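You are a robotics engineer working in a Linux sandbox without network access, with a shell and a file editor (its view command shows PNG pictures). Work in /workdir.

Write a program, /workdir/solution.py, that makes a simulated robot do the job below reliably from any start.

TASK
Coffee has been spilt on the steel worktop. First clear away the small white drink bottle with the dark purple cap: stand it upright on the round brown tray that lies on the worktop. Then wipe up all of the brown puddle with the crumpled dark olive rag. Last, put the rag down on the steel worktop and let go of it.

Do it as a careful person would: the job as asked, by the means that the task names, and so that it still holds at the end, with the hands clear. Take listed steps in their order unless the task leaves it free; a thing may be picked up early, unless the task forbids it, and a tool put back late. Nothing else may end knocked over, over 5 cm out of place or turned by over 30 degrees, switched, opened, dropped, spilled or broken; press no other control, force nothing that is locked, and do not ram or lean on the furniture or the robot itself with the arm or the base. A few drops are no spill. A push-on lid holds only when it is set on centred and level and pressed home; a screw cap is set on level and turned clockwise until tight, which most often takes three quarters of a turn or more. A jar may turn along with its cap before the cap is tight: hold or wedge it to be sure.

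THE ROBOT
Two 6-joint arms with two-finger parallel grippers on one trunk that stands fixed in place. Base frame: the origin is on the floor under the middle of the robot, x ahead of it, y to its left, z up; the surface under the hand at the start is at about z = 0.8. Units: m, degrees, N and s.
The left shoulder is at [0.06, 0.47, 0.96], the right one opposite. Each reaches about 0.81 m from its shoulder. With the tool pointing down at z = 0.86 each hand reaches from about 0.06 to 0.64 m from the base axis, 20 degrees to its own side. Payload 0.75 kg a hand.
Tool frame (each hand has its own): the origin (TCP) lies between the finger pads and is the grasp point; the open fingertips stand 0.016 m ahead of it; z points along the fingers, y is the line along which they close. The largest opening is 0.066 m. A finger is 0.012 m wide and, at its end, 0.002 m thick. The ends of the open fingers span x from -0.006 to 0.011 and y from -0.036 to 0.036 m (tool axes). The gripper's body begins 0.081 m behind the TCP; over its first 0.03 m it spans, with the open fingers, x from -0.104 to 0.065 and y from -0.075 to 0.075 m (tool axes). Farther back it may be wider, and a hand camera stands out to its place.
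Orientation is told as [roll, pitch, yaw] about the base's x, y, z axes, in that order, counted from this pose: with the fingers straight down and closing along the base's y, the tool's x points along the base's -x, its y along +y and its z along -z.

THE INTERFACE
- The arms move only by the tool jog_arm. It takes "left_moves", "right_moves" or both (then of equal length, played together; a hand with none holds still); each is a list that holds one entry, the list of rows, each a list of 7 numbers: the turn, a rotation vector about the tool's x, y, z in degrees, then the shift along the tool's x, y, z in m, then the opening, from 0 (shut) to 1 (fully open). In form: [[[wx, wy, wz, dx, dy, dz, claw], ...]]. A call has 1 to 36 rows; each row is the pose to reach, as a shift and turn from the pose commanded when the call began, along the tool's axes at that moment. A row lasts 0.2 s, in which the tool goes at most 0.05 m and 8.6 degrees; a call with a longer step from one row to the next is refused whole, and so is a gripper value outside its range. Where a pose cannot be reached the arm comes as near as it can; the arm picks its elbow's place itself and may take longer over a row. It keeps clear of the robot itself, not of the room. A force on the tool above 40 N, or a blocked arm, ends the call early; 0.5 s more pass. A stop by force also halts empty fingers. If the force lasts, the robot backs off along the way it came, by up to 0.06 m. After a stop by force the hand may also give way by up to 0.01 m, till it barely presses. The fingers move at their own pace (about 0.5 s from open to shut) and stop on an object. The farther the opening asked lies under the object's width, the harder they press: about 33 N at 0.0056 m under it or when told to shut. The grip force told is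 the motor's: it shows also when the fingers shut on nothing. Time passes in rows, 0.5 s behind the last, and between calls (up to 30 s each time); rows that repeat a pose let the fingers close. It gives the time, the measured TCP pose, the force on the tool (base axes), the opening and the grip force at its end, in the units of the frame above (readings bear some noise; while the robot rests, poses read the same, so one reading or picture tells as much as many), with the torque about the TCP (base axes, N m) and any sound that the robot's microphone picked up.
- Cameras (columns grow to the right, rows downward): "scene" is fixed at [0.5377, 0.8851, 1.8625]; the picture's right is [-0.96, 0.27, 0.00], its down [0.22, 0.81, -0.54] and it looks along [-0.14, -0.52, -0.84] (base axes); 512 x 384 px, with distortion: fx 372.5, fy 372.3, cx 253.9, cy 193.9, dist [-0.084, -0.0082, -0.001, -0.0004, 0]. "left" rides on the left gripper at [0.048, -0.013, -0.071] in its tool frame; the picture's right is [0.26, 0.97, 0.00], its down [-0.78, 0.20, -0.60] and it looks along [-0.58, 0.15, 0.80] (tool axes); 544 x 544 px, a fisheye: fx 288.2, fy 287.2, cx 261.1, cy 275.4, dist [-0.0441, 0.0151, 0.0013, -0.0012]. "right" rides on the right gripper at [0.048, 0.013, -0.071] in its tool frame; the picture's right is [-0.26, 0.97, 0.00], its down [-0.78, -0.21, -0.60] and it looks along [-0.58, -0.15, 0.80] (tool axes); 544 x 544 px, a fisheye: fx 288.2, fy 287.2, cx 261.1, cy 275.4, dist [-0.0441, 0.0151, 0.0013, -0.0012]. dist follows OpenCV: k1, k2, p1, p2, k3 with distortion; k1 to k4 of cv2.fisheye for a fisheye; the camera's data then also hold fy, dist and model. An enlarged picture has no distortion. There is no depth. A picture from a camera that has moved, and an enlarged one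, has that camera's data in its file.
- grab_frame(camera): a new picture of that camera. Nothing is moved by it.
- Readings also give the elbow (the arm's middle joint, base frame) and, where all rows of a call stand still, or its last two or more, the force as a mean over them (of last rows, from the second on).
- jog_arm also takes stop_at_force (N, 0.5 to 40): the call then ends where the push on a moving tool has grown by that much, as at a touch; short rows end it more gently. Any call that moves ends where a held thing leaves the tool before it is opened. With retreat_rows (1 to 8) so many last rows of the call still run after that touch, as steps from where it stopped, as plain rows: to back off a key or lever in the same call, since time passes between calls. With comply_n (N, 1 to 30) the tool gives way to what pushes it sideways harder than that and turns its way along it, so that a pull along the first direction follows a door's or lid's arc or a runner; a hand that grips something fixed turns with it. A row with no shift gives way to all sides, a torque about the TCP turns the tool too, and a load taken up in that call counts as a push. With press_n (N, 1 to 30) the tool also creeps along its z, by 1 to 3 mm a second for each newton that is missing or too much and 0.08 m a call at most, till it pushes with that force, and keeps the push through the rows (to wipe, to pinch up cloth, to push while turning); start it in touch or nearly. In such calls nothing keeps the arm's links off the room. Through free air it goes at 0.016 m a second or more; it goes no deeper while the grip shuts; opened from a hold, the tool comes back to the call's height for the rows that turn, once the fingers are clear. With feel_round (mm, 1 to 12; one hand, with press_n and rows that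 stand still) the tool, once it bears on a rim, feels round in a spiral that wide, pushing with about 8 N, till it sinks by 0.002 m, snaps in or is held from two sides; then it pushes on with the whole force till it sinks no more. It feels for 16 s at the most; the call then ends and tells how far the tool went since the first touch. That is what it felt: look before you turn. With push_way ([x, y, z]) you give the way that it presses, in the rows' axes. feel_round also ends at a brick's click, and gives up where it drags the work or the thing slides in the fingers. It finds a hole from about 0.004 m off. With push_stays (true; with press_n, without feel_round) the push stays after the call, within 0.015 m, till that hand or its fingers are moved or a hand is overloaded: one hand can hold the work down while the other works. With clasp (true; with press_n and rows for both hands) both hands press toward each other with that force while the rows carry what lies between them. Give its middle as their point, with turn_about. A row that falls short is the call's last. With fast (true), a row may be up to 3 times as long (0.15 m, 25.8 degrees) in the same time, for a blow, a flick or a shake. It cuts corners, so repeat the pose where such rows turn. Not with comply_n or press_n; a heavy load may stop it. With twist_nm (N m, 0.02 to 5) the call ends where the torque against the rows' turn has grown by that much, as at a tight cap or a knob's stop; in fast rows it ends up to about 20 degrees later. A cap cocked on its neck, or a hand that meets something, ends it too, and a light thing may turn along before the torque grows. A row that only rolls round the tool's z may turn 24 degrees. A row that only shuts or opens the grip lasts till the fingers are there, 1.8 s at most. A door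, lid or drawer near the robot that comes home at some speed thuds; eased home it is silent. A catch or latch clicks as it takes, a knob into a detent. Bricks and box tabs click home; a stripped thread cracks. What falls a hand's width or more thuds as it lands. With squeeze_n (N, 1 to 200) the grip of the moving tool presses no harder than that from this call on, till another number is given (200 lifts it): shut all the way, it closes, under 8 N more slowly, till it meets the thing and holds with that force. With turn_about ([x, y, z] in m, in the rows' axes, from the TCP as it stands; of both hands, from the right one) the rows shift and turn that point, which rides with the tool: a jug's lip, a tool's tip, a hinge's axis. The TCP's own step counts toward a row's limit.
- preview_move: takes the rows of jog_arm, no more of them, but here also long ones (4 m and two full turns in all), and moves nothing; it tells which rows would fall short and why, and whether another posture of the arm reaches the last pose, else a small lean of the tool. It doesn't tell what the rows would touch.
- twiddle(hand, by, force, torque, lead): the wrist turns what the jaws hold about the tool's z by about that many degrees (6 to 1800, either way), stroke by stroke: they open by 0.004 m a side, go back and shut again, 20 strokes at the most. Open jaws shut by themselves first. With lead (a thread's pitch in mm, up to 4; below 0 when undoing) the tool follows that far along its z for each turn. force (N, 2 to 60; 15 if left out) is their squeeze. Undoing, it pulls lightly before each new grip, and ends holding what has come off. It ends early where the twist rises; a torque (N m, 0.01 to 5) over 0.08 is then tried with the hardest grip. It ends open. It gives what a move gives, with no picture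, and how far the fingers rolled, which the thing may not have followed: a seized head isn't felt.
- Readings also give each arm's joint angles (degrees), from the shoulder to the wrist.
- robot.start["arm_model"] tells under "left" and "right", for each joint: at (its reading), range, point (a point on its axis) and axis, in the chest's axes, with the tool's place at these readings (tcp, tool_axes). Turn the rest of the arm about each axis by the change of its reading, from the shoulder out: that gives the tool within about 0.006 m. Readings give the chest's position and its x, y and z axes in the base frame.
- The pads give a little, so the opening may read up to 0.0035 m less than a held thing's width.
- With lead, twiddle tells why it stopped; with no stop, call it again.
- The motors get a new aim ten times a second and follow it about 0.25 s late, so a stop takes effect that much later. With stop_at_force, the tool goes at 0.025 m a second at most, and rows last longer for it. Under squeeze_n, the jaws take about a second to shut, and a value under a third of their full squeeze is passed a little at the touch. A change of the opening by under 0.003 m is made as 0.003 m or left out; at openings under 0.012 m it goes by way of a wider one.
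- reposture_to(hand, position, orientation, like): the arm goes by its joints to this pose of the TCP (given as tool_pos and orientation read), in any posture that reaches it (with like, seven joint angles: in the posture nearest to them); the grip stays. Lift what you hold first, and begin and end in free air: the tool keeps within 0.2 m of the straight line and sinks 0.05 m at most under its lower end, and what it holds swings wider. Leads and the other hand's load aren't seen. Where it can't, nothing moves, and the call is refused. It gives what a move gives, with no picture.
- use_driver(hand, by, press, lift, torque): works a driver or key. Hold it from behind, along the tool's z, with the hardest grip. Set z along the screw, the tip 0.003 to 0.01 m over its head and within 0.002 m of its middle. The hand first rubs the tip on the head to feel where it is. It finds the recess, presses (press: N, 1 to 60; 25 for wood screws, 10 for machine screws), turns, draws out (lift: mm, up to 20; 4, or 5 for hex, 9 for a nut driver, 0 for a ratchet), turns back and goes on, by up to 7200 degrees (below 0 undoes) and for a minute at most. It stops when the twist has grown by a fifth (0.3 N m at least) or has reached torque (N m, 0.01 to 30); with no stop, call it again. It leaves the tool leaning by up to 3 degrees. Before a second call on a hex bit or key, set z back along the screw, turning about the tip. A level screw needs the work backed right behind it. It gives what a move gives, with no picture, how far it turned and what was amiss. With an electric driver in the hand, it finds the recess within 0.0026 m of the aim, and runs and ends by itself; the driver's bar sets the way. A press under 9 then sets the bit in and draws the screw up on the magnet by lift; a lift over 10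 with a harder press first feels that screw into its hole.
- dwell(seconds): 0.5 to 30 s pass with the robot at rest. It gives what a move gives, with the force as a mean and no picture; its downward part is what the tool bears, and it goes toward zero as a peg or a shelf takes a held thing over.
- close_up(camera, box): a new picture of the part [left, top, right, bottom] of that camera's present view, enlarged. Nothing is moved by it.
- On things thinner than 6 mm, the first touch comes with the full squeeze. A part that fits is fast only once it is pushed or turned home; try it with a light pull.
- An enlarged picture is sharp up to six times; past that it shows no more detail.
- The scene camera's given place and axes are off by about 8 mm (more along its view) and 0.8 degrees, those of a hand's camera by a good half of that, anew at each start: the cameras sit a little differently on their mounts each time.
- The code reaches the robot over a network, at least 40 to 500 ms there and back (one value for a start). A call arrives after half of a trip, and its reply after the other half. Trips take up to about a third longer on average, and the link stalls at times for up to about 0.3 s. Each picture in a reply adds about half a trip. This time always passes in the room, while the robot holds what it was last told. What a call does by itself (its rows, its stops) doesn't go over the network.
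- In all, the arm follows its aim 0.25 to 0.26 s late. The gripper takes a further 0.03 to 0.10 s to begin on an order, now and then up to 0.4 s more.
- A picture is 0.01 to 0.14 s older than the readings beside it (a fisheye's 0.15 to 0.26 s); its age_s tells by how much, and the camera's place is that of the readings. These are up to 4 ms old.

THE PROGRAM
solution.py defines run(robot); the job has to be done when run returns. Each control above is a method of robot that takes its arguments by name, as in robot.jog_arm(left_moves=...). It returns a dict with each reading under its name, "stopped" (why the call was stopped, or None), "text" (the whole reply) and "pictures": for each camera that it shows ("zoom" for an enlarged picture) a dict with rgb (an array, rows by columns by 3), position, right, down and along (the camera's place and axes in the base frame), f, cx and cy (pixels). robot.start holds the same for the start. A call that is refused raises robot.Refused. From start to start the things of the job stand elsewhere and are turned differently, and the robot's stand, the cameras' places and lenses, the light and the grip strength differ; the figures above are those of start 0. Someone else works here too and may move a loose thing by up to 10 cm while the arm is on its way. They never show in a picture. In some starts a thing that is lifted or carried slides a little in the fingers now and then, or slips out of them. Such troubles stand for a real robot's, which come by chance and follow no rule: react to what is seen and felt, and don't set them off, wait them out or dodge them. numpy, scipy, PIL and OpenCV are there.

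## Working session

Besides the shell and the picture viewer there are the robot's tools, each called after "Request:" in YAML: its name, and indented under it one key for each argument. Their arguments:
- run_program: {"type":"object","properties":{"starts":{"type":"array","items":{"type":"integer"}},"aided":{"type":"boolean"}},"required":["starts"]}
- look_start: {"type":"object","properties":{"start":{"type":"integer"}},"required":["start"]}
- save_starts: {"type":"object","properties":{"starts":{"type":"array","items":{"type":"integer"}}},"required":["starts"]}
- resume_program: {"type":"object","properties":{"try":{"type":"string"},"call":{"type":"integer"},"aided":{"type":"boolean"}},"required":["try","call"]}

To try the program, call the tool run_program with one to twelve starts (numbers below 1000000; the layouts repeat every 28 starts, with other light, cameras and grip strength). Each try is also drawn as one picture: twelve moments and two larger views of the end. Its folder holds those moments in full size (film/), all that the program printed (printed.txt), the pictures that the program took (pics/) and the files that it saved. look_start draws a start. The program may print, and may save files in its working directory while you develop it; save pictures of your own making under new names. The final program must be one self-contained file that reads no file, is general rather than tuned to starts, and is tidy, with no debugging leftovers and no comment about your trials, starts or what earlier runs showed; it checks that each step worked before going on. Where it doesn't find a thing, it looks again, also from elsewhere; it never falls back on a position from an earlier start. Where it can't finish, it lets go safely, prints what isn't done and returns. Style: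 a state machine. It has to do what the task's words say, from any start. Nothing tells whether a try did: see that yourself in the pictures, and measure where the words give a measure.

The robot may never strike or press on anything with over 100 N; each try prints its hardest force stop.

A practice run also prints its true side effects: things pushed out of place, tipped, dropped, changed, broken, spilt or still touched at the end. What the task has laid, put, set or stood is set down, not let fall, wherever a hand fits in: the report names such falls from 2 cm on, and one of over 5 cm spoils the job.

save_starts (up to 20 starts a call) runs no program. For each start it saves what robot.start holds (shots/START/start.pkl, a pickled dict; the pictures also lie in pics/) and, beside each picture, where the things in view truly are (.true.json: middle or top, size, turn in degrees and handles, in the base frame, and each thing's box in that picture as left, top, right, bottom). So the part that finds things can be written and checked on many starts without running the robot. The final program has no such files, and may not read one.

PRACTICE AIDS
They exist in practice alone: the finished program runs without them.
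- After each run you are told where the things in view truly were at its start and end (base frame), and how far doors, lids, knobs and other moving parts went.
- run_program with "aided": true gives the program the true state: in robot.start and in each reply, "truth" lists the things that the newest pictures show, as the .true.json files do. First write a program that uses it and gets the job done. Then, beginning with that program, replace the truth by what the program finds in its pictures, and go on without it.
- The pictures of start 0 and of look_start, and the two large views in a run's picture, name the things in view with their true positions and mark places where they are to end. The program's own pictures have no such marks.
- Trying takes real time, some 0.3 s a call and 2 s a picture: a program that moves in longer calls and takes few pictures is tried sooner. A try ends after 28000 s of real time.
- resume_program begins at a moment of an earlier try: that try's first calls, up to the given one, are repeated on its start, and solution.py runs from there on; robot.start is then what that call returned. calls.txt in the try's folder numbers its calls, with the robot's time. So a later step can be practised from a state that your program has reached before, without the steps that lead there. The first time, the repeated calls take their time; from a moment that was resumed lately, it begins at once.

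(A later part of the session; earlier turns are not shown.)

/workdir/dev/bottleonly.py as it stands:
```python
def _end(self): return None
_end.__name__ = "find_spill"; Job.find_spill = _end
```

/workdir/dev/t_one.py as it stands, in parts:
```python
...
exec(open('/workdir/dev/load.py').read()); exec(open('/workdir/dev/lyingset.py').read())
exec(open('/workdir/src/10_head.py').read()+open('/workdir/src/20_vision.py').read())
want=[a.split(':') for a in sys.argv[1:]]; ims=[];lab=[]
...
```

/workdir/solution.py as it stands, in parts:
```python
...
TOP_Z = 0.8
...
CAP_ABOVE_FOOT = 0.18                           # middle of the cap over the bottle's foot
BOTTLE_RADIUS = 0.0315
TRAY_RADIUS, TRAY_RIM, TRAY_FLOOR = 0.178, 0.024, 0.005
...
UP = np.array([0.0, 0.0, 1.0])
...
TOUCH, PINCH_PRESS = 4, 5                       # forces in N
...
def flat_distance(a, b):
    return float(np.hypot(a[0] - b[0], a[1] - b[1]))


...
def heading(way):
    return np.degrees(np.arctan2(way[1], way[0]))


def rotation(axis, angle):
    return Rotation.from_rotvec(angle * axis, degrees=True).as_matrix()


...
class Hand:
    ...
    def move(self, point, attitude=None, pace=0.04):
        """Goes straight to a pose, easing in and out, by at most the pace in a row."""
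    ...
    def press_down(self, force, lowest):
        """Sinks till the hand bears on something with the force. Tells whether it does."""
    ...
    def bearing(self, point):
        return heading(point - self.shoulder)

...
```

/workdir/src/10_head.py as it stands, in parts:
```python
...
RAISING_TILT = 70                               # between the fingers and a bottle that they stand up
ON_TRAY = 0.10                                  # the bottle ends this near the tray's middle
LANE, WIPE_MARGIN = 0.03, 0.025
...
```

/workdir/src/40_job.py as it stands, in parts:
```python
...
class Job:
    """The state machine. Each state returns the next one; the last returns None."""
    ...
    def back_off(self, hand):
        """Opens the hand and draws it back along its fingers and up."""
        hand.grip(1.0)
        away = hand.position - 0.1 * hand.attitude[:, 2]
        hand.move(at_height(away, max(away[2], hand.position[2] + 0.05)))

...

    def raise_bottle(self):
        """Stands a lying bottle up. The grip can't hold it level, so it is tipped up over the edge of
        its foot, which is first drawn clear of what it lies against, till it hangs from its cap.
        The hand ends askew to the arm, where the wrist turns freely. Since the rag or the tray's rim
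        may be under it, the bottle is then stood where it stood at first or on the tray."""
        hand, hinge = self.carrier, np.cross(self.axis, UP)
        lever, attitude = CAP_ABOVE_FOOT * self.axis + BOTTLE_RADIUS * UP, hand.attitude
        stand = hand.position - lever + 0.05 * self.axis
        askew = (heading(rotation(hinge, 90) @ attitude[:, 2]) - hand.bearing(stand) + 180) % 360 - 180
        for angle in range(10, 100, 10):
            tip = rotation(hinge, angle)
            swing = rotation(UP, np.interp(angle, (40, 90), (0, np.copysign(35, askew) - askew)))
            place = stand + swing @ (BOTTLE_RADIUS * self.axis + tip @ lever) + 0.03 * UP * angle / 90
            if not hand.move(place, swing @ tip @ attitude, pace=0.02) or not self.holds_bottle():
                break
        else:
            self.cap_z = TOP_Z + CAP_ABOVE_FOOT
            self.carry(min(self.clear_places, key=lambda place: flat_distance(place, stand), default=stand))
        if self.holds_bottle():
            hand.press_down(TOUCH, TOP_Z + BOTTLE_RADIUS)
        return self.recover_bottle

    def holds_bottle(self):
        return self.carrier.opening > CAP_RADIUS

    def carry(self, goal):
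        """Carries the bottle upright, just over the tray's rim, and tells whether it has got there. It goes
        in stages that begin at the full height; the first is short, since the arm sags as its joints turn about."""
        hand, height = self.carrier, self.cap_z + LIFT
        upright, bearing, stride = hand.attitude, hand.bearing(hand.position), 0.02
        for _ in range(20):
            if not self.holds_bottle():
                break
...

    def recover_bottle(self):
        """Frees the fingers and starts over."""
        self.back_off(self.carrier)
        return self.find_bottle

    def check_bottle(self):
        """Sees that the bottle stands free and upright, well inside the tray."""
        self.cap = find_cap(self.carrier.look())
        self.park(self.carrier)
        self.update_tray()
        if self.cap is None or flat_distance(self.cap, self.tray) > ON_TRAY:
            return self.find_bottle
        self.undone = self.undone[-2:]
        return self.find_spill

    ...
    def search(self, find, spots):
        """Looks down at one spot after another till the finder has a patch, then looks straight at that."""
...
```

View /workdir/runs/031_start93/film.png

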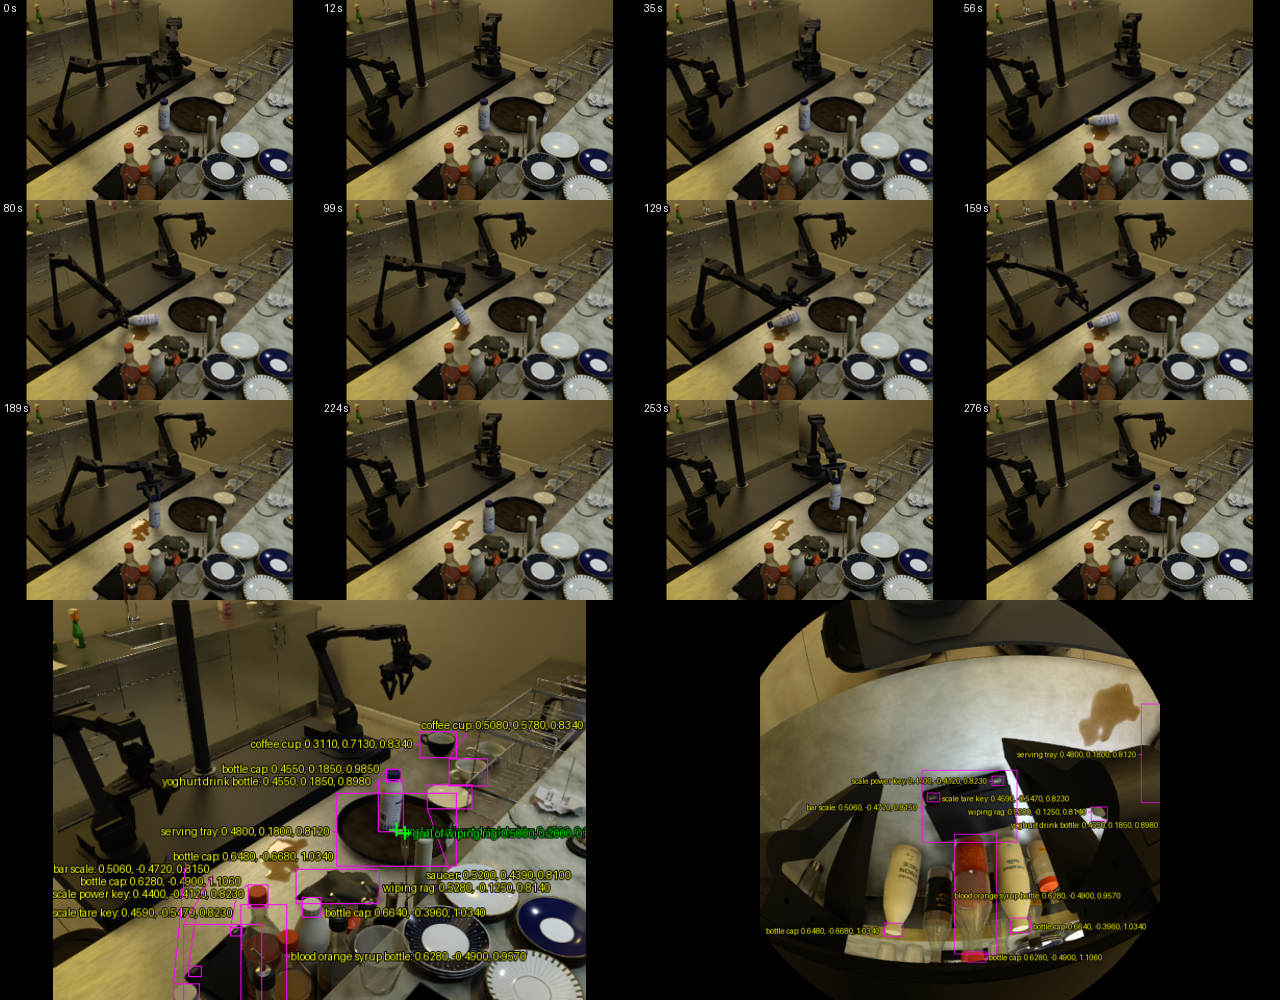

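```bash
cd /workdir; sed -n 131,145p runs/031_start93/trace.txt | cut -c1-170
python3 - <<'E'
import re
p='src/40_job.py'; s=open(p).read()
old=s[s.index('    def raise_bottle(self):'):s.index('    def holds_bottle(self):')]
new='''    def raise_bottle(self):
        """Tips a lying bottle up. The grip can't hold it level, so it is turned over the edge of its
        foot, which is first drawn clear of what it lies against, till it hangs from its cap.
        The hand ends askew to the arm, where the wrist turns freely."""
        hand, hinge = self.carrier, np.cross(self.axis, UP)
        lever, attitude = CAP_ABOVE_FOOT * self.axis + BOTTLE_RADIUS * UP, hand.attitude
        stand = hand.position - lever + 0.05 * self.axis
        askew = (heading(rotation(hinge, 90) @ attitude[:, 2]) - hand.bearing(stand) + 180) % 360 - 180
        for angle in range(10, 100, 10):
            tip = rotation(hinge, angle)
            swing = rotation(UP, np.interp(angle, (40, 90), (0, np.copysign(35, askew) - askew)))
            place = stand + swing @ (BOTTLE_RADIUS * self.axis + tip @ lever) + 0.03 * UP * angle / 90
            if not hand.move(place, swing @ tip @ attitude, pace=0.02) or not self.holds_bottle():
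                return self.recover_bottle
        self.cap_z = TOP_Z + CAP_ABOVE_FOOT
        return self.stand_bottle

    def stand_bottle(self):
        """Stands the raised bottle where it stood at first, or on the tray if that is nearer.
        If it lands too high, on the tray's rim or the rag, it is tried nearer the robot."""
        hand = self.carrier
        place = min(self.clear_places, key=lambda place: flat_distance(place, hand.position), default=hand.position)
        for nearer in (0.0, 0.05, 0.10):
            self.carry(place - [nearer, 0, 0])
            if not self.holds_bottle():
                break
            hand.press_down(TOUCH, self.cap_z - 0.03)
            if hand.position[2] < self.cap_z + TRAY_RIM / 2:
                break
        return self.recover_bottle

'''
s=s.replace(old,new)
old=s[s.index('    def recover_bottle(self):'):s.index('    def check_bottle(self):')]
new='''    def recover_bottle(self):
        """Sets down what the fingers may still hold, frees them and starts over."""
        if self.carrier.claw < 1 and self.holds_bottle():
            self.carrier.press_down(TOUCH, TOP_Z + BOTTLE_RADIUS)
        self.back_off(self.carrier)
        return self.find_bottle

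'''
s=s.replace(old,new)
open(p,'w').write(s)
E
cat > dev/topple.py <<'E'
# dev: the robot itself first tips the bottle over by its cap, in a direction that goes with the start (needs aided)
_carry0, _toppled = Job.carry_bottle, False
def _carry1(self):
    global _toppled
    if _toppled: return _carry0(self)
    _toppled = True
    hand = self.carrier
    rng = np.random.default_rng(int(abs(self.robot.start["left_tool_pos"][0]) * 1e4) + SEED)
    truth = {x["name"][:4]: np.array(x["centre"]) for x in self.robot.start["truth"] if "centre" in x}
    a = heading(truth["wipi"] - truth["yogh"]) + rng.uniform(-35, 25) if rng.random() < RAG_SHARE else rng.uniform(-180, 180)
    way = np.array([np.cos(np.radians(a)), np.sin(np.radians(a)), 0]); hinge = np.cross(UP, way)
    print("tip", round(a))
    pivot = hand.position - CAP_ABOVE_FOOT * UP + BOTTLE_RADIUS * way; p0, a0 = hand.position, hand.attitude
    for angle in (14, 28):
        R = rotation(hinge, angle); hand.move(pivot + R @ (p0 - pivot), R @ a0, pace=0.02)
    self.back_off(hand)
    return self.find_bottle
_carry1.__name__ = "carry_bottle"
Job.carry_bottle = _carry1
SEED, RAG_SHARE = 0, 0.6
E
cat src/*.py dev/topple.py dev/bottleonly.py dev/trace.py > solution.py; python3 -m py_compile solution.py
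```

```text
  94 t201.5 r n8 d[-0.011 -0.014  0.069] [0.4015, -0.0399, 1.0276] [2.4, -70.3, 14.2] F [-9.0, -16.8, -3.5] op 0.0355  
  95 t205.2 r n14 d[0. 0. 0.] [0.4037, -0.036, 0.9924] [4.8, -70.9, 12.0] F [0.2, 1.9, 4.7] op 0.0355  
  96 t208.9 r n14 d[0. 0. 0.] [0.4042, -0.0363, 0.9923] [5.2, -71.4, 11.7] F [-0.4, -0.7, 7.1] op 0.0355  
== recover_bottle
  97 t211.3 r n6 d[0. 0. 0.] [0.405, -0.0365, 0.9914] [5.2, -71.4, 11.6] F [-2.1, -0.3, 3.7] op 0.0659  
  98 t212.4 r n1 d[0. 0. 0.] [0.405, -0.0366, 0.9911] [5.1, -71.4, 11.7] F [-2.5, -0.3, 3.2] op 0.0659  
  99 t214.5 r n6 d[-0.017  0.001 -0.106] [0.3153, -0.0613, 1.0274] [1.0, -70.8, 15.7] F [6.3, 16.7, -3.6] op 0.0659  
== find_bottle
  100 t216.2 r n4 d[-0.069  0.    -0.024] [0.3144, -0.0637, 1.0935] [-1.6, -70.4, 18.1] F [1.2, -1.4, -9.4] op 0.0659  
  101 t220.5 r n17 d[ 0.05  -0.377 -0.15 ] [0.2673, -0.4721, 1.1008] [2.8, -0.3, 0.2] F [-9.0, 1.7, -11.2] op 0.0659  
  102 t224.3 l n14 d[-0.01  -0.326  0.003] [0.2795, 0.1438, 1.097] [0.5, -24.3, -56.4] F [-5.6, 9.9, -6.0] op 0.0659  
  103 grab_frame {'camera': 'left'} [('yogh', [0.439, -0.045, 0.893], 0), ('serv', [0.48, 0.18, 0.812], 0), ('wipi', [0.528, -0.125, 0.814], None)]
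     find_cap [ 0.4294 -0.024   0.9689]
== locate_tray
  104 grab_frame {'camera': 'scene'} [('yogh', [0.439, -0.045, 0.893], 0), ('serv', [0.48, 0.18, 0.812], 0), ('wipi', [0.528, -0.125, 0.814], None)]
```

```bash
cd /workdir; cat > dev/t_raise.py <<'E'
import glob,re,sys,numpy as np,ast
for f in sorted(glob.glob('runs/%s*/trace.txt'%(sys.argv[1] if len(sys.argv)>1 else ''))):
    L=open(f).read().splitlines()
    for i,l in enumerate(L):
        if l.startswith('== raise_bottle'):
            j=next((k for k in range(i+1,len(L)) if L[k].startswith('== recover')),None)
            if j is None: continue
            m=re.search(r'\] (\[[^\]]*\]) (\[[^\]]*\]) F (\[[^\]]*\]) op (\S+)',L[j-1])
            if not m: continue
            p,o=np.array(eval(m[1])),eval(m[2])
            k=next((k for k in range(j,len(L)) if "('yogh'" in L[k]),None)
            if k is None: print(f,'no truth'); continue
            t=re.search(r"\('yogh', (\[[^\]]*\]), (\S+?)\)",L[k]); b=np.array(eval(t[1]))
            from scipy.spatial.transform import Rotation as R
            z=(R.from_euler('xyz',o,degrees=True).as_matrix()@np.diag([-1,1,-1.]))[:,2]; h=z[:2]/np.linalg.norm(z[:2])
            d=b[:2]-p[:2]
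            print(f[5:-10],L[j-1].split()[2],p,o,'op',m[4],'tilt',t[2],'z',b[2],'along %.3f side %.3f'%(d@h,h[0]*d[1]-h[1]*d[0]))
E
python3 dev/t_raise.py
```

```text
022_start62 l [0.4785 0.0883 0.9884] [-3.5, -70.7, -1.5] op 0.0353 tilt 0 z 0.898 along 0.022 side 0.005
022_start64 r [ 0.3541 -0.0714  0.977 ] [4.0, -71.1, 12.8] op 0.035 tilt 0 z 0.893 along 0.006 side -0.015
022_start65 l [0.4929 0.0887 0.9892] [-1.3, -70.4, -2.0] op 0.0357 tilt 0 z 0.898 along 0.047 side -0.013
022_start67 r [ 0.2463 -0.0191  0.9889] [3.5, -70.4, 27.2] op 0.0353 tilt 0 z 0.893 along -0.045 side 0.000
022_start69 l [0.5217 0.1713 0.9807] [-7.0, -72.4, 10.8] op 0.0354 tilt 0 z 0.898 along 0.046 side -0.018
022_start70 r [ 0.3188 -0.033   0.9843] [2.7, -71.2, 19.8] op 0.0359 tilt 0 z 0.893 along -0.004 side -0.007
022_start72 r [ 0.4304 -0.1202  0.9805] [5.9, -71.8, 0.7] op 0.0353 tilt 0 z 0.893 along 0.008 side 0.011
023_start62 l [0.5028 0.0927 0.9862] [-6.6, -73.1, -0.1] op 0.0355 tilt 0 z 0.898 along 0.054 side 0.005
023_start67 r [ 0.383  -0.0183  0.9897] [6.1, -71.4, 13.9] op 0.035 tilt 0 z 0.893 along -0.008 side -0.015
023_start70 r [ 0.4258 -0.0329  0.9836] [4.8, -72.6, 11.5] op 0.0356 tilt 20 z 0.897 along 0.021 side -0.010
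023_start73 r [ 0.4636 -0.0848  0.9837] [6.4, -73.0, 2.9] op 0.0348 tilt 3 z 0.895 along 0.018 side -0.006
023_start74 r [ 0.4419 -0.0265  0.9875] [6.2, -72.0, 8.8] op 0.0384 tilt 0 z 0.893 along 0.030 side -0.010
023_start75 l [0.4481 0.1359 0.9908] [-6.0, -72.3, -0.2] op 0.0359 tilt 0 z 0.898 along 0.064 side 0.013
023_start76 l [0.47   0.0773 0.9881] [-6.7, -73.3, -2.8] op 0.0355 tilt 0 z 0.898 along 0.070 side -0.001
023_start77 l [0.5196 0.1331 0.9834] [-6.4, -72.7, 4.0] op 0.035 tilt 0 z 0.898 along 0.031 side -0.008
031_start93 r [ 0.4081 -0.042   1.0024] [1.3, -71.8, 84.1] op 0.0344 tilt 90 z 0.831 along -0.060 side 0.104
031_start93 r [ 0.4042 -0.0363  0.9923] [5.2, -71.4, 11.7] op 0.0355 tilt 0 z 0.893 along 0.031 side -0.019
```

```bash
cd /workdir; python3 - <<'E'
p='src/40_job.py'; s=open(p).read()
old=s[s.index('        for angle in range(10, 100, 10):'):s.index('        self.cap_z = TOP_Z + CAP_ABOVE_FOOT')]
new='''        for angle in np.linspace(10, RAISING_TURN, 8):
            tip = rotation(hinge, angle)
            swing = rotation(UP, np.interp(angle, (40, RAISING_TURN), (0, np.copysign(35, askew) - askew)))
            place = stand + swing @ (BOTTLE_RADIUS * self.axis + tip @ lever) + 0.03 * UP * angle / 90
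            if not hand.move(place, swing @ tip @ attitude, pace=0.02) or not self.holds_bottle():
                return self.recover_bottle
'''
s=s.replace(old,new)
s=s.replace("if hand.position[2] < self.cap_z + TRAY_RIM / 2:","if hand.position[2] < self.cap_z + 0.7 * TRAY_RIM:")
open(p,'w').write(s)
p='src/10_head.py'; s=open(p).read()
s=s.replace('''ON_TRAY = 0.10 ''','''RAISING_TURN = 83                               # the bottle sags in the grip by the rest of a right angle
ON_TRAY = 0.10 ''')
open(p,'w').write(s)
p='src/20_vision.py'; s=open(p).read()
open('tmp/20_vision_marked.py','w').write(s)
s=s.replace('#SCORE','')
open(p,'w').write(s)
E
cat src/*.py dev/topple.py dev/bottleonly.py dev/trace.py > solution.py; python3 -m py_compile solution.py
```

```text
(no output)
```

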